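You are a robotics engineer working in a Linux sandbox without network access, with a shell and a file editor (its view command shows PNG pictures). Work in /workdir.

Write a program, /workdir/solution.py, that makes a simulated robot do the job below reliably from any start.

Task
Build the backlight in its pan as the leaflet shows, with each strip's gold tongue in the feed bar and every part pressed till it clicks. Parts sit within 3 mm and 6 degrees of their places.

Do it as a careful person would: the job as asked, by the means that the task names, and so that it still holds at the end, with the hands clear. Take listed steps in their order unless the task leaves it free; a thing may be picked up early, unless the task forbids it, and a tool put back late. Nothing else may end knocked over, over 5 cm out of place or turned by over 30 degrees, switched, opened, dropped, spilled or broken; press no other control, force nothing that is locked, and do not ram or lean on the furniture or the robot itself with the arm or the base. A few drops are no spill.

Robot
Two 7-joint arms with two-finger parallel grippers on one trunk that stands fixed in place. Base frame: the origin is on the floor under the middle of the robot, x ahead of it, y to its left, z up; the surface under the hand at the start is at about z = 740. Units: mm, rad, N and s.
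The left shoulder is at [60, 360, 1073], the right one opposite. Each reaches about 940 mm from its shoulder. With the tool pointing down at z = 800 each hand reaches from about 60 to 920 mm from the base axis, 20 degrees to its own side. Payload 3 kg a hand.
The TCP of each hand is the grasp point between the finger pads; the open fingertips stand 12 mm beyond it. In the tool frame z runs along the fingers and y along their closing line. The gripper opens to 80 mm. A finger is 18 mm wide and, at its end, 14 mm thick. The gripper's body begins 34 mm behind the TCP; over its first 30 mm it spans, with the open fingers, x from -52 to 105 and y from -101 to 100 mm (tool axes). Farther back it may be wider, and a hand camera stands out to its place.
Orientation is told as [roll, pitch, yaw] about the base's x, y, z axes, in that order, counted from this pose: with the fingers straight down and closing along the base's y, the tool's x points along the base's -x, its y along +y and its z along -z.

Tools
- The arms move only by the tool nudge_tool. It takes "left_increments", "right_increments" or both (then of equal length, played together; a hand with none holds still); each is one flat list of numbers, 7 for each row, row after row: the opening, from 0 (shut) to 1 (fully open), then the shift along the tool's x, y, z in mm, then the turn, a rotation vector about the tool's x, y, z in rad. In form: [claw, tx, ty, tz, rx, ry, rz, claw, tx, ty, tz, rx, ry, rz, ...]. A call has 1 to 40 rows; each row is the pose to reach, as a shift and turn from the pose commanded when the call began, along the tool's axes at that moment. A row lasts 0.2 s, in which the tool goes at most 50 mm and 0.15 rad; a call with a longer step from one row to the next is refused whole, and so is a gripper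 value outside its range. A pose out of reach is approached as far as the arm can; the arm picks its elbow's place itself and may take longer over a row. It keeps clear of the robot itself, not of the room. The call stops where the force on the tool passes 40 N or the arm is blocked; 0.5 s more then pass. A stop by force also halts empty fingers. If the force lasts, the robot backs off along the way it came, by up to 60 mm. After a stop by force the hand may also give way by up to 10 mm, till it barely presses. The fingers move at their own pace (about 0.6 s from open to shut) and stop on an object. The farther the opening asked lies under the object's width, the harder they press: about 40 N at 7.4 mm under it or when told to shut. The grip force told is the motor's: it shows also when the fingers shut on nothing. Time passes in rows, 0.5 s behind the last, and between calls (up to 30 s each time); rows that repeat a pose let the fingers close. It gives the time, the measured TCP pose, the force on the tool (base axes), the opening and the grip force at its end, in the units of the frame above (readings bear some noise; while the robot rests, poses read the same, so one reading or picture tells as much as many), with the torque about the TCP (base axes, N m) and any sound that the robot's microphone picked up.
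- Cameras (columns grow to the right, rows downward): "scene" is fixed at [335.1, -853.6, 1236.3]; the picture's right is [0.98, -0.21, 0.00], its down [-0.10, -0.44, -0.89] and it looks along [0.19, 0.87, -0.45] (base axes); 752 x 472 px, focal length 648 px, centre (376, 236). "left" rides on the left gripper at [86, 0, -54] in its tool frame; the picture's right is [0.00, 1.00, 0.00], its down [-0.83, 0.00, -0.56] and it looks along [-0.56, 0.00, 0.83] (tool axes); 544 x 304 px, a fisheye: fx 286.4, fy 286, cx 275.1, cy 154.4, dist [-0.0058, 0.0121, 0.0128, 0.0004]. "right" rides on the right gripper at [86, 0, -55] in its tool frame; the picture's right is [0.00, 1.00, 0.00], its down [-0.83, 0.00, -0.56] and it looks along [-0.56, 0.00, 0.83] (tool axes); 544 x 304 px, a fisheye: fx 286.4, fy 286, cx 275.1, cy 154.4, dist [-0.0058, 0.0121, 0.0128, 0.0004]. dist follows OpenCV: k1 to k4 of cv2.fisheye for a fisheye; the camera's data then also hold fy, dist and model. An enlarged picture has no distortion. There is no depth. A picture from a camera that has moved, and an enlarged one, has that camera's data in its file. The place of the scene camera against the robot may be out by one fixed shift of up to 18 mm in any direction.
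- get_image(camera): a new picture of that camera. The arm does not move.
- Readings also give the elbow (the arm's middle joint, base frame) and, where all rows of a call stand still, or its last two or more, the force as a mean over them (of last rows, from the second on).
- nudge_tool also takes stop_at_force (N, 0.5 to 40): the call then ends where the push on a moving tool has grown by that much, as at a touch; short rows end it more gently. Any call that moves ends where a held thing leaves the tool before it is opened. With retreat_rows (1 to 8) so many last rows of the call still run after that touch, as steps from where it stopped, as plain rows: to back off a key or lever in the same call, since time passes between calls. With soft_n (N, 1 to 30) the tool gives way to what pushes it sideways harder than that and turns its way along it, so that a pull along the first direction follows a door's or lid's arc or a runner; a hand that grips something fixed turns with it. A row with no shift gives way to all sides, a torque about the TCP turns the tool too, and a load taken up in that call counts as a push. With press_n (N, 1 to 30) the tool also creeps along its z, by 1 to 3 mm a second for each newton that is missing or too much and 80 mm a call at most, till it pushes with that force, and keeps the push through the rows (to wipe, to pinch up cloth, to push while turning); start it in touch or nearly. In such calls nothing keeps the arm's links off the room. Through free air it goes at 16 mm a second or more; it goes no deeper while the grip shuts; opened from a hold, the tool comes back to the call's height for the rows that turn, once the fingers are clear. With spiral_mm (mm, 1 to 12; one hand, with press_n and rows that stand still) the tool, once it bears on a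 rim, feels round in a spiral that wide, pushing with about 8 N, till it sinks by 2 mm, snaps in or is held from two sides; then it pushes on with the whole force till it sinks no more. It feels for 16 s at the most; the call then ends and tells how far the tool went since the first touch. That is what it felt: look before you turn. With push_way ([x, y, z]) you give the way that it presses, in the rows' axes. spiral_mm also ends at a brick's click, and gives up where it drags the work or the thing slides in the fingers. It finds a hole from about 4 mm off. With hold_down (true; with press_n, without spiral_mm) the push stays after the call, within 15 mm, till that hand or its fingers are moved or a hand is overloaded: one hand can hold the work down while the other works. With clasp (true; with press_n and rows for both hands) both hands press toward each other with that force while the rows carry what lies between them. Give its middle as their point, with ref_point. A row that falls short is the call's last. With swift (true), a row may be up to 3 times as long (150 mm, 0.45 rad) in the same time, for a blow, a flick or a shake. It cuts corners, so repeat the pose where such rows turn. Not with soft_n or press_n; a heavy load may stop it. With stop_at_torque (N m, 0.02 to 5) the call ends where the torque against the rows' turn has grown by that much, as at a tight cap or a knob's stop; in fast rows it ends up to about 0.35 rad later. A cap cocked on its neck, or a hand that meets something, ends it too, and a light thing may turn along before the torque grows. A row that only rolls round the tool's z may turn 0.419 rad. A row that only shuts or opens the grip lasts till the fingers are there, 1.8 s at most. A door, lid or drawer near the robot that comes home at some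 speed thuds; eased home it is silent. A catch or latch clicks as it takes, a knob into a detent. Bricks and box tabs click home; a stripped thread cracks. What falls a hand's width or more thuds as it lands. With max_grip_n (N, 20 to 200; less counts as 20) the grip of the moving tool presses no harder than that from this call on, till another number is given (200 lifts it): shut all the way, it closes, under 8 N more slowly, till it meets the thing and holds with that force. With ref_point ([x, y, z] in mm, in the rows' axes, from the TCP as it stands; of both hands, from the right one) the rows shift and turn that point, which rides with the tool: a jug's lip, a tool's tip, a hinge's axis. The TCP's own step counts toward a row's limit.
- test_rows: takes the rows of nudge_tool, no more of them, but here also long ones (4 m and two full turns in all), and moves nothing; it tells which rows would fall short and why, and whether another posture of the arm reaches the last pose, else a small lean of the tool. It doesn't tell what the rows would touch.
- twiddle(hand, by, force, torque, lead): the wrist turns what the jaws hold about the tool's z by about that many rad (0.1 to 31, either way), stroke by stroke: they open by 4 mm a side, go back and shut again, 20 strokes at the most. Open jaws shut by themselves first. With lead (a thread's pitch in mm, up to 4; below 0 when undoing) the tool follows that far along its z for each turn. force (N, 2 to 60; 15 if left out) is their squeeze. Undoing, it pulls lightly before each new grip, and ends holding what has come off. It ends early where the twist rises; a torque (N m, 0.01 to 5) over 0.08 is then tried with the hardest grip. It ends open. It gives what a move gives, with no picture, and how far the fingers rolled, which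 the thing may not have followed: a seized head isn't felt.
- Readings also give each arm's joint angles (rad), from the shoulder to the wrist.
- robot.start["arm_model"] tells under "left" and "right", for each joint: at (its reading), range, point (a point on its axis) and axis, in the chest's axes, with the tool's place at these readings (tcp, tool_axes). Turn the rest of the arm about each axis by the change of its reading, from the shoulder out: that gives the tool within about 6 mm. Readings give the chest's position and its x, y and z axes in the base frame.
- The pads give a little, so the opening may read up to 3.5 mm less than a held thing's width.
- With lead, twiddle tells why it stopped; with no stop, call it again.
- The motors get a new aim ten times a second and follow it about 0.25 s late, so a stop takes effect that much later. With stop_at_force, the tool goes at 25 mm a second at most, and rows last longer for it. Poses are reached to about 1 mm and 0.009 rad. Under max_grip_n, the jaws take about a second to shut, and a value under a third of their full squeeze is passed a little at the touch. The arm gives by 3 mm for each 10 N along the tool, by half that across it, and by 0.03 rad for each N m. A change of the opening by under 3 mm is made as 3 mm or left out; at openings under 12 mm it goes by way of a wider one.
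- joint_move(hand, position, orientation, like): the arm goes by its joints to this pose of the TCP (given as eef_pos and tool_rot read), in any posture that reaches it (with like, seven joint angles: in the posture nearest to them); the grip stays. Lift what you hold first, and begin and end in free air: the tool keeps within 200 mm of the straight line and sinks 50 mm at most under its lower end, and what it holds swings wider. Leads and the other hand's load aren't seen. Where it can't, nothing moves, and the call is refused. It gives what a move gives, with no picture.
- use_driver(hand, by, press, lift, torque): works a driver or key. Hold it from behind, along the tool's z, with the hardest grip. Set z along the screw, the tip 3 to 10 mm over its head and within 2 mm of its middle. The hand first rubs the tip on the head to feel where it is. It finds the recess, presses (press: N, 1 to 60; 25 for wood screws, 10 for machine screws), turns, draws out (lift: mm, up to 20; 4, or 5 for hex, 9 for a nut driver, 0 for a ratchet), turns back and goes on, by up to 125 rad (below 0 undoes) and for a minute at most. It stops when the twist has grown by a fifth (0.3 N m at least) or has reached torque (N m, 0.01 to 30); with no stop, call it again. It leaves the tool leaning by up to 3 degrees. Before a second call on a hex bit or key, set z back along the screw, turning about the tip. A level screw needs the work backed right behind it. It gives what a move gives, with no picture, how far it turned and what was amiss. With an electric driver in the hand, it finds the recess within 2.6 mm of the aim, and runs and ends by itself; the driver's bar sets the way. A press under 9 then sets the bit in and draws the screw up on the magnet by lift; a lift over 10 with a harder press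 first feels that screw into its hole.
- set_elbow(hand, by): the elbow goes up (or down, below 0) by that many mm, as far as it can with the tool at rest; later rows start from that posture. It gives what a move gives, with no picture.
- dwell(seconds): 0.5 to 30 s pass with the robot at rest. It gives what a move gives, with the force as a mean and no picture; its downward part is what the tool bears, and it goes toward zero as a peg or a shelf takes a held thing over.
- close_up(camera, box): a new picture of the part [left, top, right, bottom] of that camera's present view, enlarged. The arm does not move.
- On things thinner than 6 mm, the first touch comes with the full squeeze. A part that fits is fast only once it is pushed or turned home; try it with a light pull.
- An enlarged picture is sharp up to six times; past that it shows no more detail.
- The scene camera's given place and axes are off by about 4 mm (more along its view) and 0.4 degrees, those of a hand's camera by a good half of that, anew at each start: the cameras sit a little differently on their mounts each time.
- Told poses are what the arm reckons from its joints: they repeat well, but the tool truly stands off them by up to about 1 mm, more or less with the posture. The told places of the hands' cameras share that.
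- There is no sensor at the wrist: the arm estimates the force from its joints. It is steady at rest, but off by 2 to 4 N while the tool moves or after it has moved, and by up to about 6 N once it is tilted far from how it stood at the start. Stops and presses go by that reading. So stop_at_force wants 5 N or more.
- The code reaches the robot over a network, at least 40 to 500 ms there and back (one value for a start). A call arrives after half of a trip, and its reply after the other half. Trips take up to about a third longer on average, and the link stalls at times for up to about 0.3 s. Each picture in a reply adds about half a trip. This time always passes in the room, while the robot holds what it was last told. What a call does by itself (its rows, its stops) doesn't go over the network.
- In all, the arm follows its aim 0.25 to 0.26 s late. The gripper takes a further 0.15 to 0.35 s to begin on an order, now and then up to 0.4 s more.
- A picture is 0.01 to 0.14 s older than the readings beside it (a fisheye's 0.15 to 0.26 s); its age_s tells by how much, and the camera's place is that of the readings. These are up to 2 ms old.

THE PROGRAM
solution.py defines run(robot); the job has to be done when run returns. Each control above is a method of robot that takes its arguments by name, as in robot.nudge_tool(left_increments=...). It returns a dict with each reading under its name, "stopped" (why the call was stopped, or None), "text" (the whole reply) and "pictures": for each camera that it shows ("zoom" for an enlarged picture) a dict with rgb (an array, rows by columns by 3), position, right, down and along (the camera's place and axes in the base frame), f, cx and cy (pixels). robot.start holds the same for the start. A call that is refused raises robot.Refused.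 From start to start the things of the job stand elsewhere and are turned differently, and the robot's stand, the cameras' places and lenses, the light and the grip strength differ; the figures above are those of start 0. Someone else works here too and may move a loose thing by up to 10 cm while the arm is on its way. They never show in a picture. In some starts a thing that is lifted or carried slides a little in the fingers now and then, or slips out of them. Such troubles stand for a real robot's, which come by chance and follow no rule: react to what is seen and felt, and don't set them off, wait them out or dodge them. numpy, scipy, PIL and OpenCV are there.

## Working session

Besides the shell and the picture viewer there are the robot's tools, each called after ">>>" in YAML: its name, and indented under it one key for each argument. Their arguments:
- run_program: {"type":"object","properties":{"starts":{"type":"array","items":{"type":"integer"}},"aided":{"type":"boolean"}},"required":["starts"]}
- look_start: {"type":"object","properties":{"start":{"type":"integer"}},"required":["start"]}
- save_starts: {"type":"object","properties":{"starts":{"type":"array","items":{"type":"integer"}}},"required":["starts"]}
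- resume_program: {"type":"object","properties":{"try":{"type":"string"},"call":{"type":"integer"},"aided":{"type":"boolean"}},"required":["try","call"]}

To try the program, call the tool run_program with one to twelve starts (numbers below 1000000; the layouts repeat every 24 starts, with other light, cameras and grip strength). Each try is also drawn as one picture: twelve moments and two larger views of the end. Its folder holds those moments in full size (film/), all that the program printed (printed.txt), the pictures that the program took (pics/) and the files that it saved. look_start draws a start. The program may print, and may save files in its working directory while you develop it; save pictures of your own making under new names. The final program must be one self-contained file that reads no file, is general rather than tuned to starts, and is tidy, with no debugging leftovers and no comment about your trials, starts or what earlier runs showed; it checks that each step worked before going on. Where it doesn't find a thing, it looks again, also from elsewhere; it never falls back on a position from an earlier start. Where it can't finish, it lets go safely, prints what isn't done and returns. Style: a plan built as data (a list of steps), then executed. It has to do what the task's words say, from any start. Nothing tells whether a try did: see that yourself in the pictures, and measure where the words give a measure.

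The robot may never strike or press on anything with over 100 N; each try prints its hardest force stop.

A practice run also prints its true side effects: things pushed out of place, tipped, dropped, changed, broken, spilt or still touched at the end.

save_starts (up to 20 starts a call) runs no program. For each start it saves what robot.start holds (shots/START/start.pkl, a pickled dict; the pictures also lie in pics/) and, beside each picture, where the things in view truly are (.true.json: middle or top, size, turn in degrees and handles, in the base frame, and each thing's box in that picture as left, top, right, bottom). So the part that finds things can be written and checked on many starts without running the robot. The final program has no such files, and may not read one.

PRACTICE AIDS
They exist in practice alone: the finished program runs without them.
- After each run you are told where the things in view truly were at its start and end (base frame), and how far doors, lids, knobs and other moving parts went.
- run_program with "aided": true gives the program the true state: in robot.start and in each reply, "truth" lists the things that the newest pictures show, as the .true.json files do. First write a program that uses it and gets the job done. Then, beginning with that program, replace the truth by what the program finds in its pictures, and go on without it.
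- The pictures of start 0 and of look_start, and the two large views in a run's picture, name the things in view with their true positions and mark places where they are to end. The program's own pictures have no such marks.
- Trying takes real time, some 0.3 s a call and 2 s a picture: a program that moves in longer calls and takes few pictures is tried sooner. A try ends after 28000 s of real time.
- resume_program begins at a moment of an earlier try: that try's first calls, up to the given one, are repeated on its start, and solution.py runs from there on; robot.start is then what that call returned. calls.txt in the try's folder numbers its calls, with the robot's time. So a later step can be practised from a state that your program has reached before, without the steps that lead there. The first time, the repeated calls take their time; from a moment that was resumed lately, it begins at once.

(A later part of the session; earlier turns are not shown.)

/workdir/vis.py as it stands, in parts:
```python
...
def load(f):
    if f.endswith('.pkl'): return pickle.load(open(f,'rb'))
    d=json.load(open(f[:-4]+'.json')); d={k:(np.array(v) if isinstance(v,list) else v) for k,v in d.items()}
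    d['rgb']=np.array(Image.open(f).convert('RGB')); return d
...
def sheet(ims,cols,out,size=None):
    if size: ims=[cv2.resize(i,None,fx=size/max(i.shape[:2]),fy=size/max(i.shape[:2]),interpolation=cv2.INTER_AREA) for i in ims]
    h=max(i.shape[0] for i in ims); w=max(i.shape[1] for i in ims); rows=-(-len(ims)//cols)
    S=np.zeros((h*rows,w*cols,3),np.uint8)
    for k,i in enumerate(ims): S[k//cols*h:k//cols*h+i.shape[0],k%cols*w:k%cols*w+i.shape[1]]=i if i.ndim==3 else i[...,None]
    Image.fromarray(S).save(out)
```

```bash
cd /workdir && ls && for f in src/*.py; do echo "=== $f"; cat $f; done
```

```text
base.py
cal.pkl
cal0.py
dev.py
pics
runs
shots
solution.py
src
start0
sweep.py
t1.py
t2.py
tt.py
vis.py
=== src/a_geom.py
"""Builds the backlight in its pan: feed bar, four light strips, five support pins, two end rails.

Each hand first calibrates its camera on its own finger pads and on the pan. Then, for each step
of the plan, a part is found, gripped, measured in the fingers, set on its seat and pressed till
its click is heard. Poses are 4 x 4 matrices; units are mm, rad and N.
"""
import itertools
from dataclasses import dataclass, field

import cv2
import numpy as np
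from numpy.linalg import inv, norm
from scipy import ndimage
from scipy.spatial import cKDTree
from scipy.spatial.transform import Rotation

PI = np.pi


# ---------------------------------------------------------------- geometry

def frame(xyz=(0, 0, 0), yaw=0.0, pitch=0.0, roll=0.0):
    pose = np.eye(4)
    pose[:3, :3] = Rotation.from_euler("xyz", [roll, pitch, yaw]).as_matrix()
    pose[:3, 3] = xyz
    return pose


def twist(six):
    """The pose made of a shift and a rotation vector."""
    pose = np.eye(4)
    pose[:3, :3] = cv2.Rodrigues(np.array(six[3:], float))[0]
    pose[:3, 3] = six[:3]
    return pose


def angles(pose):
    """Yaw, pitch and roll of a pose."""
    return np.array([np.arctan2(pose[1, 0], pose[0, 0]), -np.arcsin(np.clip(pose[2, 0], -1, 1)),
                     np.arctan2(pose[2, 1], pose[2, 2])])


def apply(pose, points):
    return np.asarray(points, float) @ pose[:3, :3].T + pose[:3, 3]


def shifted(pose, by):
    pose = pose.copy()
    pose[:3, 3] += by
    return pose


def raised(pose, by):
    return shifted(pose, (0, 0, by))


def wrap(angle):
    return (angle + PI) % (2 * PI) - PI


def box(xs, ys, zs):
    """The corners of a box."""
    return np.array(list(itertools.product(xs, ys, zs)), float)


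def lathe(profile, x=0.0, y=0.0):
    """Points of an upright round solid with the given (radius, height) profile."""
    turn = np.arange(24) * PI / 12
    return np.vstack([np.c_[x + r * np.cos(turn), y + r * np.sin(turn), np.full(24, z)] for r, z in profile])


def block(xs, ys, zs, step=2.5):
    """Points that fill a box."""
    return box(*(np.linspace(a, b, int(np.ceil((b - a) / step)) + 1) for a, b in (xs, ys, zs)))


=== src/b_models.py
# ---------------------------------------------------------------- what things look like

def brighter(fall):
    return fall.mean(-1)


def darker(fall):
    return -fall.mean(-1)


def yellower(fall):
    return fall[..., :2].mean(-1) - fall[..., 2]


def greener(fall):
    return fall[..., 1] - fall[..., 0]


def blacker(fall):
    return np.maximum(-1.5 * greener(fall), 0.5 * darker(fall))


def unlike(fall):
    return norm(fall, axis=-1) / np.sqrt(3)


@dataclass(eq=False)
class Patch:
    """Convex solids with one outline; `cue` rates a change of colour from its outside to its inside."""
    solids: list
    cue: callable
    spacing: float = 1.0
    only: callable = None


# The hand's frame: origin at the TCP, z up along the fingers, y their closing line, the camera at -x.
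FINGERTIP = 12.2
CAMERA_AT = np.array([-86.0, 0.0, 54.0])
PAD = [-8.8, 9.9, -10.3, 5.0]


def gripper_boxes(opening):
    """Boxes round the fingertips, fingers, body, rear box, camera, its bracket and the wrist."""
    gap = opening / 2
    return [((-9, 9), (gap, gap + 15), (-FINGERTIP, 7)), ((-9, 9), (-gap - 15, -gap), (-FINGERTIP, 7)),
            ((-11, 11), (gap, gap + 27), (7, 40)), ((-11, 11), (-gap - 27, -gap), (7, 40)),
            ((-22, 22), (-102, 102), (34, 60)), ((-32, 32), (-104, 104), (60, 130)),
            ((30, 53), (-28, 28), (56, 115)), ((-112, -70), (-15, 15), (44, 90)),
            ((-85, -30), (-8, 8), (66, 115)), ((-55, 55), (-90, 90), (115, 280))]


def pad_shape(opening):
    """The outer and lower edges of the black pads, on the side that faces the camera."""
    gap = opening / 2
    faces = [box([PAD[0]], (side * gap, side * (gap + PAD[1])), (PAD[2], PAD[3])) for side in (1, -1)]
    return [Patch(faces, darker, 0.25, lambda p: (abs(p[:, 1]) > gap + 1) & (p[:, 2] < PAD[3] - 1))]


# The pan's frame: origin in the middle of its underside, y along its length toward the feed bar.
SOCKETS = np.array([(48, 75, 12), (48, -85, 12), (0, -5, 12), (-48, 75, 12), (-48, -85, 12)], float)
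RIBS = (72, 24, -24, -72)


def socket_shape(sockets):
    return [Patch([lathe([(7.2, z)], x, y) for x, y, z in sockets], brighter),
            Patch([lathe([(3.95, z)], x, y) for x, y, z in sockets], darker, 0.6)]


RIM_SHAPE = [Patch([box((-97.8, 97.8), (s * 150.2, s * 152.8), [25.8]) for s in (1, -1)]
                   + [box((s * 95.2, s * 97.8), (-152.8, 152.8), [25.8]) for s in (1, -1)], brighter, 6)]


def rib_shape(ribs):
    return [Patch([box((x - 4.65, x + 4.65), (-130.7, 99.7), [11.3]) for x in ribs], brighter, 6)]


=== src/c_view.py
# ---------------------------------------------------------------- pictures and outline fitting

class View:
    """An enlarged picture of a hand's camera, with the hand's pose at the time."""

    def __init__(self, picture, hand_pose, mount, opening, gain):
        self.rgb = picture["rgb"].astype(np.float32) * np.float32(gain)
        self.f = picture["f"]
        self.centre = np.array([picture["cx"], picture["cy"]]) - 0.5
        self.hand_pose, self.opening = hand_pose, opening
        self.camera = hand_pose @ mount
        self.clear = np.zeros(self.rgb.shape[:2], np.uint8)
        self.clear[3:-3, 3:-3] = 1
        self.hide(hand_pose, [box(*b) for b in gripper_boxes(opening)[:5]])

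    def pixels(self, local):
        """Pixels of points given in the camera's frame."""
        return self.centre + self.f * local[..., :2] / np.maximum(local[..., 2:], 1.0)

    def project(self, points):
        return self.pixels(apply(inv(self.camera), points))

    def hide(self, pose, solids):
        """Marks what these convex solids cover as not to be seen."""
        for solid in solids:
            grown = solid + np.sign(solid - solid.mean(0))
            hull = cv2.convexHull(np.clip(self.project(apply(pose, grown)), -3e4, 3e4).astype(np.int32))
            cv2.fillConvexPoly(self.clear, hull, 0)

    def shows(self, pixels):
        column = np.clip(np.rint(pixels[..., 0]), 0, self.clear.shape[1] - 1).astype(int)
        row = np.clip(np.rint(pixels[..., 1]), 0, self.clear.shape[0] - 1).astype(int)
        return self.clear[row, column] > 0

    def colours(self, pixels):
        return cv2.remap(self.rgb, pixels.astype(np.float32), None, cv2.INTER_LINEAR,
                         borderMode=cv2.BORDER_REPLICATE)

    def chart(self, grid):
        """The colours at a grid of points, and which of the points are in sight."""
        pixels = self.project(grid)
        return self.colours(pixels), self.shows(pixels)


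def outline(view, to_camera, patch):
    """Points on the visible outline of a patch, with their outward normals in the picture."""
    hulls = []
    for solid in patch.solids:
        local = apply(to_camera, solid)
        if local[:, 2].min() < 2:
            continue
        pixels = view.pixels(local)
        order = cv2.convexHull(pixels.astype(np.float32), returnPoints=False)[:, 0]
        order = np.r_[order, order[0]]
        sides = np.diff(pixels[order], axis=0)
        normals = sides[:, ::-1] * (1, -1) / (norm(sides, axis=1, keepdims=True) + 1e-9)
        hulls.append((solid[order], normals, (normals * pixels[order[:-1]]).sum(1)))
    points, outward = [np.zeros((0, 3))], [np.zeros((0, 2))]
    for corners, normals, _ in hulls:
        way = np.r_[0, np.cumsum(norm(np.diff(corners, axis=0), axis=1))]
        at = np.arange(patch.spacing / 2, way[-1], patch.spacing)
        points.append(np.column_stack([np.interp(at, way, c) for c in corners.T]))
        outward.append(normals[np.searchsorted(way, at) - 1])
    points, outward = np.vstack(points), np.vstack(outward)
    pixels = view.pixels(apply(to_camera, points))
    keep = patch.only(points) if patch.only else view.shows(pixels)
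    for _, normals, offsets in hulls:
        keep &= ((pixels + 0.3 * outward) @ normals.T - offsets).max(1) > 0
    return points[keep], outward[keep]


class Edges:
    """The edges that a picture has within `reach` mm of the outline of a shape."""

    def __init__(self, view, to_camera, shape, reach):
        lines = [outline(view, to_camera, patch) for patch in shape]
        self.view = view
        self.points, self.normals = (np.vstack(column) for column in zip(*lines))
        local = apply(to_camera, self.points)
        scale = view.f / local[:, 2]
        self.noise = np.hypot(0.3, 0.08 * scale)
        self.found, self.weight = view.pixels(local), np.zeros(len(local))
        if not len(local):
            return
        ticks = np.arange(-24, 25)
        step = np.maximum(reach * scale / 20, 0.4)
        colours = view.colours(self.found[:, None] + (step[:, None] * ticks)[..., None] * self.normals[:, None])
        fall = -ndimage.gaussian_filter1d(colours, 1.5, axis=1, order=1)
        parts = np.split(fall, np.cumsum([len(points) for points, _ in lines])[:-1])
        contrast = np.vstack([patch.cue(part) for patch, part in zip(shape, parts)])
        span = np.maximum(reach * scale, 1.6) / step
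        inner = contrast[:, 1:-1]
        peaks = (inner >= contrast[:, :-2]) & (inner > contrast[:, 2:]) & (abs(ticks[1:-1]) <= span[:, None])
        merit = np.where(peaks, inner * (1 - 0.5 * (ticks[1:-1] / span[:, None]) ** 2), 0)
        rows, best = np.arange(len(local)), merit.argmax(1) + 1
        before, peak, after = (contrast[rows, best + k] for k in (-1, 0, 1))
        between = np.clip(0.5 * (after - before) / np.maximum(2 * peak - before - after, 1e-6), -0.5, 0.5)
        self.found = self.found + (step * (ticks[best] + between))[:, None] * self.normals
        strength = peak / (colours[rows, best].mean(1) + 25)
        self.weight = np.clip(strength / 0.012 - 0.5, 0, 1) * (merit.max(1) > 0)

    def misses(self, to_camera):
        """How far the outline lies from the edges, in units of their noise."""
        return ((self.view.pixels(apply(to_camera, self.points)) - self.found) * self.normals).sum(1) / self.noise

    def share(self, to_camera):
        """The share of the outline that has an edge on it."""
        hits = (self.weight > 0.3) & (abs(self.misses(to_camera)) < 3)
        return hits.sum() / max(len(hits), 20)


def adjust(sightings, spread, reaches):
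    """Finds the small parameters that lay outlines on edges.

    `sightings(x)` lists (view, pose in the camera's frame, shape); `spread` is how large each
    parameter is expected to be. Gives the parameters and each sighting's share of hits.
    """
    spread = np.array(spread, float)
    x = np.zeros(len(spread))
    for reach in reaches:
        edges = [Edges(*sighting, reach) for sighting in sightings(x * spread)]
        weight = np.hstack([e.weight for e in edges])

        def misses(at):
            return np.hstack([e.misses(s[1]) for e, s in zip(edges, sightings(at * spread))])

        miss = misses(x)
        slope = np.column_stack([(misses(x + 1e-3 * unit) - miss) / 1e-3 for unit in np.eye(len(x))])
        change = np.zeros(len(x))
        for tolerance in np.geomspace(max(6 * reach, 2), max(reach, 1.5), 8):
            trust = 0.1 * weight / (1 + ((miss + slope @ change) / tolerance) ** 2) ** 2
            weighted = slope.T * trust
            change = -np.linalg.solve(weighted @ slope + np.eye(len(x)), weighted @ miss + x)
        x = x + change
    return x * spread, [e.share(s[1]) for e, s in zip(edges, sightings(x * spread))]


def fit(shape, pose, views, spread, reaches=(3, 2, 1, 0.6)):
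    """Refines the pose of a shape; gives it with the share of hits in the worst view."""
    starts = [inv(view.camera) @ pose for view in views]
    x, shares = adjust(lambda x: [(v, s @ twist(x), shape) for v, s in zip(views, starts)], spread, reaches)
    return pose @ twist(x), min(shares)
```

```bash
cd /workdir && for f in dev.py t1.py base.py vis.py tt.py cal0.py; do echo "=== $f"; cat $f; done; echo; cat solution.py | tail -120
```

```text
=== dev.py
import glob,pickle,time
exec(''.join(open(f).read() for f in sorted(glob.glob('/workdir/src/[a-y]_*.py'))))
from vis import load,sheet
np.set_printoptions(precision=2,suppress=True,linewidth=200)
def told(p): T=np.eye(4); T[:3]=np.column_stack([p['right'],p['down'],p['along'],p['position']]); return T
def readpose(r,h): return frame(r[h+'_eef_pos'],*r[h+'_tool_rot'][::-1])
def tmount(s,h):
    d=pickle.load(open(f'/workdir/shots/{s}/start.pkl','rb')); return inv(readpose(d,h))@told(d['pictures'][h])
def mkview(p,h,tm,mount=None): return View(p,readpose(p['read'],h),tm if mount is None else mount,p['read'][h+'_gripper_width'],1)
def draw(view,items,k=1,crop=False):
    im=cv2.resize(np.clip(255*(view.rgb/255)**.8,0,255).astype(np.uint8),None,fx=k,fy=k,interpolation=cv2.INTER_CUBIC); U=[]
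    for pose,shape in items:
        T=inv(view.camera)@pose; e=Edges(view,T,shape,.6); ok=(e.weight>.3)&(abs(e.misses(T))<3)
        for u,o in zip(view.pixels(apply(T,e.points)),ok):
            u=(u+.5)*k-.5; U.append(u); cv2.circle(im,tuple(np.rint(u).astype(int)),1 if k>1 else 0,(0,255,255) if o else (255,0,0),-1)
    if crop and U:
        a=np.maximum(np.min(U,0)-25,0).astype(int); b=(np.max(U,0)+25).astype(int); im=im[a[1]:b[1],a[0]:b[0]]
    return im[::-1,::-1].copy()

NOM=np.array([[0,0.827,0.5622,-85.62],[1,0,0,0],[0,0.5622,-0.827,54.16],[0,0,0,1]])
def six(E): return np.r_[E[:3,3],Rotation.from_matrix(E[:3,:3]).as_rotvec()*1e3]
=== t1.py
from dev import *
def cal(s,h,P,pics,fix=False):
        tm=tmount(s,h)
        V=[mkview(p,h,tm) for p in pics]
        x,sh=adjust(lambda x:[(v,inv(tm@twist(x)),pad_shape(v.opening)) for v in V[:2]],[3]*3+[.003]*3,(6,4,2,1,.6))
        m=tm@twist(x); V=[mkview(p,h,tm,m) for p in pics]; pan=frame(P)
        sp=socket_shape(SOCKETS)
        def S(x):
            M=m@twist(x[:6]); T=pan@twist(x[6:])
            return [(v,inv(M),pad_shape(v.opening)) for v in V[:2] if not fix]+[(v,inv(v.hand_pose@M)@T,sp) for v in V]
        x,sh=adjust(S,[2]*3+[.003]*3+([.05,.05,.05,.0001,.0001,.0001] if fix else [2,2,2,.0005,.0005,.02]),(2.5,2,1,.6,.6))
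        return m@twist(x[:6]),x,sh
out={};R=[]
for d in sorted(glob.glob('runs/007_*')):
    s=int(d[14:]); P=pickle.load(open(d+'/truth.pkl','rb'))[0]
    for h in('right','left'):
        pics=[load(f'{d}/cal_{h}{i}.pkl') for i in range(4)]
        M,x,sh=cal(s,h,P,pics,True); v=mkview(pics[0],h,M)
        T=inv(M); sp=pad_shape(80); two=[Patch([f],darker,.25,sp[0].only) for f in sp[0].solids]
        y,_=adjust(lambda y:[(v,T@frame((0,y[0]+sg*y[1],y[2]+sg*y[3])),[q]) for sg,q in zip((1,-1),two)],[3]*4,(3,2,1,.6))
        R.append(np.r_[six(inv(NOM)@M),y])
        M,x,sh=cal(s,h,P,pics); out[s,h]=M,frame(P)@twist(x[6:]); R[-1]=np.r_[R[-1],six(inv(NOM)@M),x[6:9],x[11]*1e3]
R=np.array(R);print(R.mean(0)[:10],R.std(0)[:10],R.mean(0)[10:],R.std(0)[10:],sep='\n')
pickle.dump(out,open('cal.pkl','wb'))
=== base.py
import numpy as np, pickle
from scipy.spatial.transform import Rotation as Rot
R0=np.diag([-1.,1.,-1.])
def rpy2R(r): return Rot.from_euler('xyz',r).as_matrix()@R0
class A:
    verbose=True
    def __init__(s,robot):
        s.r=robot; s.last=robot.start; s.claw={h:robot.start[h+'_gripper_width']/80 for h in('left','right')}
        s.claw={h:min(1,v) for h,v in s.claw.items()}
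        s.n=0; s.cmd={h:s.pose(h) for h in('left','right')}
    def pose(s,h): return np.array(s.last[h+'_eef_pos']),rpy2R(s.last[h+'_tool_rot'])
    def rows(s,h,p,R,claw,step=45,hold=0):
        p0,Ra=s.cmd[h]
        d=Ra.T@(np.array(p,float)-p0); w=Rot.from_matrix(Ra.T@R).as_rotvec()
        n=int(max(np.ceil(np.linalg.norm(d)/step),np.ceil(np.linalg.norm(w)/0.14),1))
        out=[]
        for i in list(range(1,n+1))+[n]*hold: out+=[claw,*(d*i/n),*(w*i/n)]
        return [float(x) for x in out]
    def go(s,h,p,rpy=None,claw=None,step=45,hold=0,**k):
        if claw is not None: s.claw[h]=claw
        R=s.cmd[h][1] if rpy is None else rpy2R(rpy)
        s.last=s.r.nudge_tool(**{h+'_increments':s.rows(h,p,R,s.claw[h],step,hold)},**k)
        st=s.last['stopped']
        if st and 'line' in s.last['text']:
            p0=s.cmd[h][0]; u=np.array(p,float)-p0; u/=np.linalg.norm(u); s.cmd[h]=(p0+u*(u@(s.pose(h)[0]-p0)),R)
        elif st: s.cmd[h]=s.pose(h)
        else: s.cmd[h]=(np.array(p,float),R)
        if 'heard' in s.last['text']: print('   HEARD',s.last.get('heard'))
        if s.verbose: s.rep(h,p)
        return s.last
    def rep(s,h,p=None):
        L=s.last
        print(h,'t',L['t'],'aim',None if p is None else np.round(p,1),'at',L[h+'_eef_pos'],L[h+'_tool_rot'],'F',L[h+'_ft_force'],'w',L[h+'_gripper_width'],L[h+'_finger_force'],'stop',L['stopped'],{k:v for k,v in L.items() if 'sound' in k})
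    def save(s,name,pic): pic['read']={k:v for k,v in s.last.items() if k not in('pictures','text')}; pickle.dump(pic,open(name+'.pkl','wb'))
    def zoom(s,cam,box,name):
        p=s.r.close_up(camera=cam,box=box)['pictures']['zoom']; s.save(name,p); return p
    def img(s,cam,name):
        p=s.r.get_image(camera=cam)['pictures'][cam]; s.save(name,p); return p
def project(p,X):
    d=np.asarray(X,float)-p['position']; x=d@p['right']; y=d@p['down']; z=d@p['along']
    if p.get('model')=='fisheye':
        r=np.hypot(x,y)+1e-9; t=np.arctan2(r,z); k=p['dist']
        td=t*(1+k[0]*t**2+k[1]*t**4+k[2]*t**6+k[3]*t**8)
        return np.stack([p['cx']+p['f']*td*x/r,p['cy']+p['fy']*td*y/r],-1)
    return np.stack([p['cx']+p['f']*x/z,p['cy']+p['f']*y/z],-1)
def zoomat(a,cam,pic,X,r,name):
    c=project(pic,X); h=r*pic['f']/np.linalg.norm(np.array(X)-pic['position'])
    H,W=pic['rgb'].shape[:2]
    b=[max(0,c[0]-h),max(0,c[1]-h),min(W,c[0]+h),min(H,c[1]+h)]
    try:
        p=a.zoom(cam,[int(round(x)) for x in b],name); print(name,np.round(b),p['f'],p['rgb'].shape); return p
    except Exception as e: print(name,b,e)

def short(a,h,tag,P):
    L=a.last; print(tag,np.round(np.array(L[h+'_eef_pos'])-P,1),L[h+'_ft_force'],L[h+'_gripper_width'],L[h+'_finger_force'],(L['stopped'] or '')[:60])
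=== vis.py
import numpy as np, cv2, pickle, json, glob
from PIL import Image
def load(f):
    if f.endswith('.pkl'): return pickle.load(open(f,'rb'))
    d=json.load(open(f[:-4]+'.json')); d={k:(np.array(v) if isinstance(v,list) else v) for k,v in d.items()}
    d['rgb']=np.array(Image.open(f).convert('RGB')); return d
def project(p,X):
    d=np.asarray(X,float)-p['position']; x=d@p['right']; y=d@p['down']; z=d@p['along']
    if p.get('model')=='fisheye':
        r=np.hypot(x,y)+1e-9; t=np.arctan2(r,z); k=p['dist']
        td=t*(1+k[0]*t**2+k[1]*t**4+k[2]*t**6+k[3]*t**8)
        return np.stack([p['cx']+p['f']*td*x/r,p['cy']+p['fy']*td*y/r],-1)
    return np.stack([p['cx']+p['f']*x/z,p['cy']+p['f']*y/z],-1)
def rect(pics,o,u,v,W,H):
    i,j=np.meshgrid(np.arange(W),np.arange(H)); X=np.array(o)+i[...,None]*np.array(u)+j[...,None]*np.array(v)
    out=np.zeros((H,W,3),np.uint8)
    for p in pics:
        uv=(project(p,X)-0.5).astype(np.float32); h,w=p['rgb'].shape[:2]
        m=(uv[...,0]>=0)&(uv[...,0]<w-1)&(uv[...,1]>=0)&(uv[...,1]<h-1)
        r=cv2.remap(p['rgb'],uv[...,0],uv[...,1],cv2.INTER_CUBIC); out[m]=r[m]
    return out
def top(pics,x0,x1,y0,y1,z,s=0.25,grid=0):
    im=rect(pics,[x1,y1,z],[0,-s,0],[-s,0,0],int((y1-y0)/s),int((x1-x0)/s)).copy()
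    if grid:
        for x in np.arange(np.ceil(x0/grid)*grid,x1,grid):
            r=int(round((x1-x)/s)); cv2.line(im,(0,r),(12,r),(255,255,0)); cv2.putText(im,f'{x:.0f}',(14,r+4),0,.35,(255,255,0))
        for y in np.arange(np.ceil(y0/grid)*grid,y1,grid):
            c=int(round((y1-y)/s)); cv2.line(im,(c,0),(c,12),(255,255,0)); cv2.putText(im,f'{y:.0f}',(c-12,24),0,.35,(255,255,0))
    return im
def sheet(ims,cols,out,size=None):
    if size: ims=[cv2.resize(i,None,fx=size/max(i.shape[:2]),fy=size/max(i.shape[:2]),interpolation=cv2.INTER_AREA) for i in ims]
    h=max(i.shape[0] for i in ims); w=max(i.shape[1] for i in ims); rows=-(-len(ims)//cols)
    S=np.zeros((h*rows,w*cols,3),np.uint8)
    for k,i in enumerate(ims): S[k//cols*h:k//cols*h+i.shape[0],k%cols*w:k%cols*w+i.shape[1]]=i if i.ndim==3 else i[...,None]
    Image.fromarray(S).save(out)
=== tt.py
import json,sys,glob
def truth(s):
    out={}
    for f in glob.glob(f'shots/{s}/pics/*.true.json'):
        for t in json.load(open(f))['things']:
            out[(t['name'],tuple(t.get('centre',t.get('top',[]))))]=t
    return list(out.values())
if __name__=='__main__':
  for s in sys.argv[1:]:
    print('==',s)
    T=truth(s)
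    for n in sorted(set(t['name'] for t in T)):
        if 'screen' in n or 'jar' in n or 'swab' in n: continue
        print('  ',n,' | '.join(f"{[int(c) for c in t['centre']]} y{t['yaw']:.0f}"+(f" T{t['tilt']}" if t['tilt'] else '') for t in T if t['name']==n))
=== cal0.py
from vis import *
from base import rpy2R
from scipy.ndimage import map_coordinates, gaussian_filter1d
from scipy.optimize import least_squares
from scipy.spatial.transform import Rotation as Rot
np.set_printoptions(precision=2,suppress=True,linewidth=200)
def samp(p,X):
    if 'lg' not in p: p['lg']=np.log(p['rgb'].astype(np.float32).mean(2)+15)
    uv=project(p,X)-.5
    return map_coordinates(p['lg'],[uv[...,1],uv[...,0]],order=1,mode='nearest')
def socket(p,c,search=9):
    s=.3; n=int((search+9)/s); g=np.arange(-n,n+1)*s
    X=np.array(c)+np.stack([*np.meshgrid(g,g,indexing='ij'),np.zeros((len(g),)*2)],-1)
    im=samp(p,X); t=np.arange(-28,29)*s; r=np.hypot(*np.meshgrid(t,t))
    T=np.interp(r,[0,2.4,2.8,3.7,4.1,6.8,7.2,9],[0,0,.4,.4,1,1,.6,.6]).astype(np.float32)
    m=cv2.matchTemplate(im,T,cv2.TM_CCOEFF_NORMED); i,j=np.unravel_index(m.argmax(),m.shape); c=X[i+28,j+28].copy()
    a=np.arange(48)*np.pi/24; N=np.c_[np.cos(a),np.sin(a),0*a]
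    for w in (1.2,.7,.6):
        A=[];b=[];W=[]
        for k,(r0,sg) in enumerate(((3.9,1),(7,-1))):
            d=np.arange(-w-.4,w+.401,.05)
            v=sg*gaussian_filter1d(samp(p,c+N[:,None]*(r0+d)[None,:,None]),4,axis=1,order=1)[:,8:-8]; d=d[8:-8]
            i=v.argmax(1); ok=(i>0)&(i<len(d)-1)
            A.append(np.c_[N[:,:2],np.full(48,k==0),np.full(48,k==1)]); b.append(d[i]); W.append(ok*np.clip(v.max(1)/.05/.15,0,1))
        A=np.vstack(A);b=np.hstack(b);W=np.hstack(W);w_=W.copy()
        for _ in range(6):
            x=np.linalg.lstsq(A*w_[:,None],b*w_,rcond=None)[0]; w_=W/np.sqrt(1+((A@x-b)/.15)**2)
        c[:2]+=x[:2]
    return c,x[2:],m.max(),np.median(abs(A@x-b))
def corrected(p,x):
    R=np.c_[p['right'],p['down'],p['along']]; q=dict(p); q['position']=p['position']+R@x[:3]
    q['right'],q['down'],q['along']=(R@Rot.from_rotvec(x[3:6]/1000).as_matrix()).T; return q
S=np.array([[48,75,10],[-48,75,10],[0,-5,10],[48,-85,10],[-48,-85,10.]])
def calib(pics,P,S=S,fix=False):
    U=[];info=[]
    for p in pics:
        r=[socket(p,P+s) for s in S]; U.append(project(p,np.array([a[0] for a in r]))); info+=[[*a[1],a[2],a[3]] for a in r]
    def res(x):
        W=P+x[6:9]+Rot.from_rotvec([0,0,x[9]/1000]).apply(S)
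        return np.hstack([(project(corrected(p,x),W)-u).ravel() for p,u in zip(pics,U)]+[x[:3]*.3/2,x[3:6]*.3/3]+([x[6:9]*10] if fix else []))
    r=least_squares(res,np.zeros(10)); return r.x,np.sqrt(np.mean(r.fun**2)),np.array(info),U
if __name__=='__main__':
  for d in sorted(glob.glob('runs/007_*')):
    P=pickle.load(open(d+'/truth.pkl','rb'))[0]
    for h in('right','left'):
        pics=[load(f'{d}/cal_{h}{i}.pkl') for i in range(4)]
        x,e,info,U=calib(pics,P)
        pv=[]
        for p,u in zip(pics,U):
            r=least_squares(lambda x:(project(corrected(p,x),P+S)-u).ravel(),np.zeros(6)); pv.append(np.sqrt(np.mean(r.fun**2)))
        print(d[9:],h[0],x,round(e,2),np.array(pv),info.mean(0)[:2],info[:,2].min().round(2))

import numpy as np, pickle
from scipy.spatial.transform import Rotation as Rot
R0=np.diag([-1.,1.,-1.])
def rpy2R(r): return Rot.from_euler('xyz',r).as_matrix()@R0
class A:
    verbose=True
    def __init__(s,robot):
        s.r=robot; s.last=robot.start; s.claw={h:robot.start[h+'_gripper_width']/80 for h in('left','right')}
        s.claw={h:min(1,v) for h,v in s.claw.items()}
        s.n=0; s.cmd={h:s.pose(h) for h in('left','right')}
    def pose(s,h): return np.array(s.last[h+'_eef_pos']),rpy2R(s.last[h+'_tool_rot'])
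    def rows(s,h,p,R,claw,step=45,hold=0):
        p0,Ra=s.cmd[h]
        d=Ra.T@(np.array(p,float)-p0); w=Rot.from_matrix(Ra.T@R).as_rotvec()
        n=int(max(np.ceil(np.linalg.norm(d)/step),np.ceil(np.linalg.norm(w)/0.14),1))
        out=[]
        for i in list(range(1,n+1))+[n]*hold: out+=[claw,*(d*i/n),*(w*i/n)]
        return [float(x) for x in out]
    def go(s,h,p,rpy=None,claw=None,step=45,hold=0,**k):
        if claw is not None: s.claw[h]=claw
        R=s.cmd[h][1] if rpy is None else rpy2R(rpy)
        s.last=s.r.nudge_tool(**{h+'_increments':s.rows(h,p,R,s.claw[h],step,hold)},**k)
        st=s.last['stopped']
        if st and 'line' in s.last['text']:
            p0=s.cmd[h][0]; u=np.array(p,float)-p0; u/=np.linalg.norm(u); s.cmd[h]=(p0+u*(u@(s.pose(h)[0]-p0)),R)
        elif st: s.cmd[h]=s.pose(h)
        else: s.cmd[h]=(np.array(p,float),R)
        if 'heard' in s.last['text']: print('   HEARD',s.last.get('heard'))
        if s.verbose: s.rep(h,p)
        return s.last
    def rep(s,h,p=None):
        L=s.last
        print(h,'t',L['t'],'aim',None if p is None else np.round(p,1),'at',L[h+'_eef_pos'],L[h+'_tool_rot'],'F',L[h+'_ft_force'],'w',L[h+'_gripper_width'],L[h+'_finger_force'],'stop',L['stopped'],{k:v for k,v in L.items() if 'sound' in k})
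    def save(s,name,pic): pic['read']={k:v for k,v in s.last.items() if k not in('pictures','text')}; pickle.dump(pic,open(name+'.pkl','wb'))
    def zoom(s,cam,box,name):
        p=s.r.close_up(camera=cam,box=box)['pictures']['zoom']; s.save(name,p); return p
    def img(s,cam,name):
        p=s.r.get_image(camera=cam)['pictures'][cam]; s.save(name,p); return p
def project(p,X):
    d=np.asarray(X,float)-p['position']; x=d@p['right']; y=d@p['down']; z=d@p['along']
    if p.get('model')=='fisheye':
        r=np.hypot(x,y)+1e-9; t=np.arctan2(r,z); k=p['dist']
        td=t*(1+k[0]*t**2+k[1]*t**4+k[2]*t**6+k[3]*t**8)
        return np.stack([p['cx']+p['f']*td*x/r,p['cy']+p['fy']*td*y/r],-1)
    return np.stack([p['cx']+p['f']*x/z,p['cy']+p['f']*y/z],-1)
def zoomat(a,cam,pic,X,r,name):
    c=project(pic,X); h=r*pic['f']/np.linalg.norm(np.array(X)-pic['position'])
    H,W=pic['rgb'].shape[:2]
    b=[max(0,c[0]-h),max(0,c[1]-h),min(W,c[0]+h),min(H,c[1]+h)]
    try:
        p=a.zoom(cam,[int(round(x)) for x in b],name); print(name,np.round(b),p['f'],p['rgb'].shape); return p
    except Exception as e: print(name,b,e)

def short(a,h,tag,P):
    L=a.last; print(tag,np.round(np.array(L[h+'_eef_pos'])-P,1),L[h+'_ft_force'],L[h+'_gripper_width'],L[h+'_finger_force'],(L['stopped'] or '')[:60])
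def run(robot):
    np.set_printoptions(suppress=True)
    robot.start=robot.dwell(seconds=.5)
    a=A(robot); a.verbose=False; h='right'
    P=np.array([585,-90,752.]); up=np.array([0,0,1.])
    for name,q in (('pin',P+[0,-5,39]),('rail',P+[0,-151.5,43])):
        a.go(h,q+50*up,[0,0,0],claw=0)
        a.go(h,q+8*up,step=15,hold=2)
        a.go(h,q-3*up,step=2,stop_at_force=6); short(a,h,' touch',P)
        for f in (12,18,25,30):
            a.go(h,q-15*up,step=.8,stop_at_force=f); short(a,h,' press%d'%f,P)
        a.zoom(h,[215,200,335,304],name+'_z')
        a.go(h,q+50*up)
```

View /workdir/start0/pics/000_scene.png

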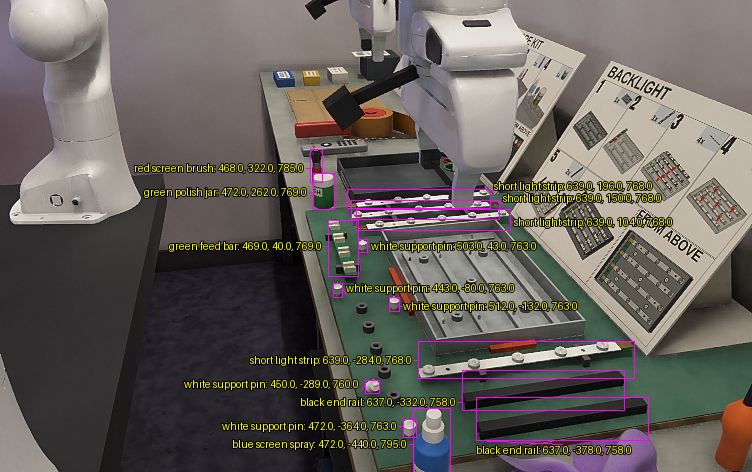

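```bash
cd /workdir && sed -i 's/PAD = \[-8.8, 9.9, -10.3, 5.0\]/PAD = [-8.8, 9.5, -9.6, 5.0]/' src/b_models.py && python3 t1.py; ls runs runs/007_start0 runs/009_start15; cat runs/007_start0/calls.txt | cut -c1-150 | head -50; ls runs/007_start0/*.py runs/009_start15/*.py
```

```text
[ 0.22  0.27 -0.33  0.98 -0.03  0.11 -0.05 -0.02  0.02  0.03]
[1.38 1.42 2.97 2.02 2.43 2.76 0.15 0.22 0.8  0.08]
[ 0.21  0.17 -0.29  0.24  0.25 -0.44  0.04  0.13  0.08  0.58]
[1.3  1.09 3.04 2.27 1.91 2.3  0.47 0.29 0.4  1.43]
runs:
002_start1
004_start2
005_start2
006_start2
007_start0
007_start10
007_start13
007_start15
007_start2
007_start20
007_start23
007_start9
008_start15
009_start15
010_start15

runs/007_start0:
cal_left0.pkl
cal_left1.pkl
cal_left2.pkl
cal_left3.pkl
cal_right0.pkl
cal_right1.pkl
cal_right2.pkl
cal_right3.pkl
calls.txt
film
film.png
pics
printed.txt
solution.py
sur_left0.pkl
sur_left1.pkl
sur_right0.pkl
sur_right1.pkl
truth.pkl
wide_left.pkl
wide_right.pkl

runs/009_start15:
bar_hov.pkl
bar_in.pkl
bar_post.pkl
bar_pre.pkl
bar_up.pkl
calls.txt
end.pkl
film
film.png
pics
pin_hov.pkl
pin_hovz.pkl
pin_in.pkl
pin_post.pkl
pin_pre.pkl
pin_up.pkl
pin_upz.pkl
printed.txt
rail_hov.pkl
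rail_in.pkl
rail_post.pkl
rail_pre.pkl
rail_up.pkl
solution.py
strip0_hov.pkl
strip0_in.pkl
strip0_post.pkl
strip0_pre.pkl
strip0_up.pkl
strip1_hov.pkl
strip1_in.pkl
strip1_post.pkl
strip1_pre.pkl
strip1_up.pkl
strip2_hov.pkl
strip2_in.pkl
strip2_post.pkl
strip2_pre.pkl
strip2_up.pkl
1 2.0 s nudge_tool
2 4.3 s nudge_tool
3 4.7 s close_up
4 5.3 s close_up
5 7.7 s nudge_tool
6 10.7 s nudge_tool
7 11.1 s close_up
8 13.7 s nudge_tool
9 14.1 s close_up
10 18.1 s nudge_tool
11 18.5 s close_up
12 24.6 s nudge_tool
13 25.1 s close_up
14 29.0 s nudge_tool
15 29.4 s close_up
16 31.8 s nudge_tool
17 32.3 s close_up
18 35.0 s nudge_tool
19 39.3 s nudge_tool
20 39.7 s close_up
21 42.6 s nudge_tool
22 43.1 s close_up
23 47.0 s nudge_tool
24 47.5 s close_up
25 52.8 s nudge_tool
26 53.2 s close_up
27 56.6 s nudge_tool
28 57.0 s close_up
29 59.3 s nudge_tool
30 59.8 s close_up
runs/007_start0/solution.py
runs/009_start15/solution.py
```

```bash
cd /workdir && sed -n '/^def run/,$p' runs/007_start0/solution.py; sed -n '/^def short/,$p' runs/009_start15/solution.py; cat > t3.py <<'E'
from dev import *
d='runs/009_start15/'
ims=[load(d+f'{a}_{b}.pkl')['rgb'][::-1,::-1] for a in('bar','strip0','pin','rail') for b in('pre','hov','in')]
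sheet(ims,3,'pics/a.png',460)
E
python3 t3.py
```

```text
def run(robot):
    a=A(robot); a.verbose=False
    a.go('right',[380,-230,1060],[0,0.3,0],hold=2)
    a.go('left',[380,230,1060],[0,0.3,0],hold=2)
    T=[]
    for h in ('right','left'):
        r=robot.close_up(camera=h,box=[50,0,500,304]); a.save('wide_'+h,r['pictures']['zoom']); T+=r['truth']
    P=np.array([t['centre'] for t in T if 'feed' in t['name']][0])+[166,-130,0]; P[2]=752
    pickle.dump((P,T),open('truth.pkl','wb'))
    for h,o in (('right','left'),('left','right')):
        a.go(o,[380,480 if o=='left' else -480,1060],[0,0,0])
        for i,(c,rpy) in enumerate([((-15,0,230),(0,.6,0)),((-120,0,170),(0,0,0)),((0,130,170),(0,0,-1.57)),((0,-130,170),(0,0,1.57 if h=='right' else 1.0))]):
            R=rpy2R(rpy)
            if i==3: c=(-130*np.cos(rpy[2]),-130*np.sin(rpy[2]),170)
            a.go(h,P+c-R@[86,0,-54],rpy,hold=2)
            a.zoom(h,[110,0,440,304],f'cal_{h}{i}')
        sg=1 if h=='left' else -1
        R=rpy2R((0,.6,0))
        for i,c in enumerate([(-40,sg*230,260),(-160,sg*130,260)]):
            a.go(h,P+c-R@[86,0,-54],(0,.6,0),hold=2)
            a.zoom(h,[90,0,460,304],f'sur_{h}{i}')
def short(a,h,tag,P):
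    L=a.last; print(tag,np.round(np.array(L[h+'_eef_pos'])-P,1),L[h+'_ft_force'],L[h+'_gripper_width'],L[h+'_finger_force'],(L['stopped'] or '')[:60])
def run(robot):
    a=A(robot); a.verbose=False
    P=np.array([585,-90,752.]); pi=np.pi
    a.go('right',[380,-400,1060],[0,0,0])
    def job(name,h,p,y0,q,y1,w):
        p=np.array(p,float); q=P+q; up=np.array([0,0,1.])
        a.go(h,p+110*up,[0,0,y0],claw=(w+14)/80)
        a.go(h,p+25*up,hold=1); a.zoom(h,[110,0,440,304],name+'_pre')
        a.go(h,p,step=8,hold=2)
        a.go(h,p,claw=0,hold=3); short(a,h,name+' grip',P)
        a.go(h,p+45*up,step=15); a.zoom(h,[110,0,440,304],name+'_up')
        if 'pin' in name: a.zoom(h,[215,200,335,304],name+'_upz')
        a.go(h,[q[0],q[1],max(q[2]+25,p[2]+45)],[0,0,y1],step=30)
        a.go(h,q+11*up,step=10,hold=2); a.zoom(h,[110,0,440,304],name+'_hov')
        if 'pin' in name: a.zoom(h,[215,200,335,304],name+'_hovz')
        if name=='bar':
            a.go(h,q+3*up,step=2,stop_at_force=6); short(a,h,' low',P)
            a.go(h,a.cmd[h][0],claw=(w+2.5)/80); short(a,h,' open',P)
            a.go(h,q+15*up,step=5); a.go(h,q+15*up,claw=0)
        a.go(h,q-3*up,step=2,stop_at_force=6); short(a,h,' touch',P)
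        a.go(h,q-12*up,step=.8,stop_at_force=25); short(a,h,' press',P)
        a.zoom(h,[110,0,440,304],name+'_in')
        if name!='bar':
            a.go(h,a.cmd[h][0]+4*up,step=1,stop_at_force=5); short(a,h,' pull',P)
            a.go(h,a.cmd[h][0],claw=(w+7)/80,hold=2); short(a,h,' open',P)
        a.go(h,q+70*up,[0,0,y1],step=20); a.zoom(h,[110,0,440,304],name+'_post')
    job('bar','left',[419,40,774.2],-pi/2,[0,126,17.7],0,18)
    job('strip0','left',[589-18,104,773.2],0,[24,16,20.5],-pi/2,16)
    job('strip2','left',[589+26,196,773.2],0,[72,-28,20.5],-pi/2,16)
    a.go('left',[380,400,1000],[0,0,0])
    job('strip1','right',[589+18,-284,773.2],0,[-24,16,20.5],pi/2,16)
    job('pin','right',[434,-83,773.7],0,[0,-5,26.7],0,13)
    job('rail','right',[587,-332,766.5],0,[0,-151.5,31.5],0,14)
    R=rpy2R((0,.6,0)); a.go('right',P+(20,0,260)-R@[86,0,-54],(0,.6,0),claw=1,hold=2); a.zoom('right',[90,0,460,304],'end')
```

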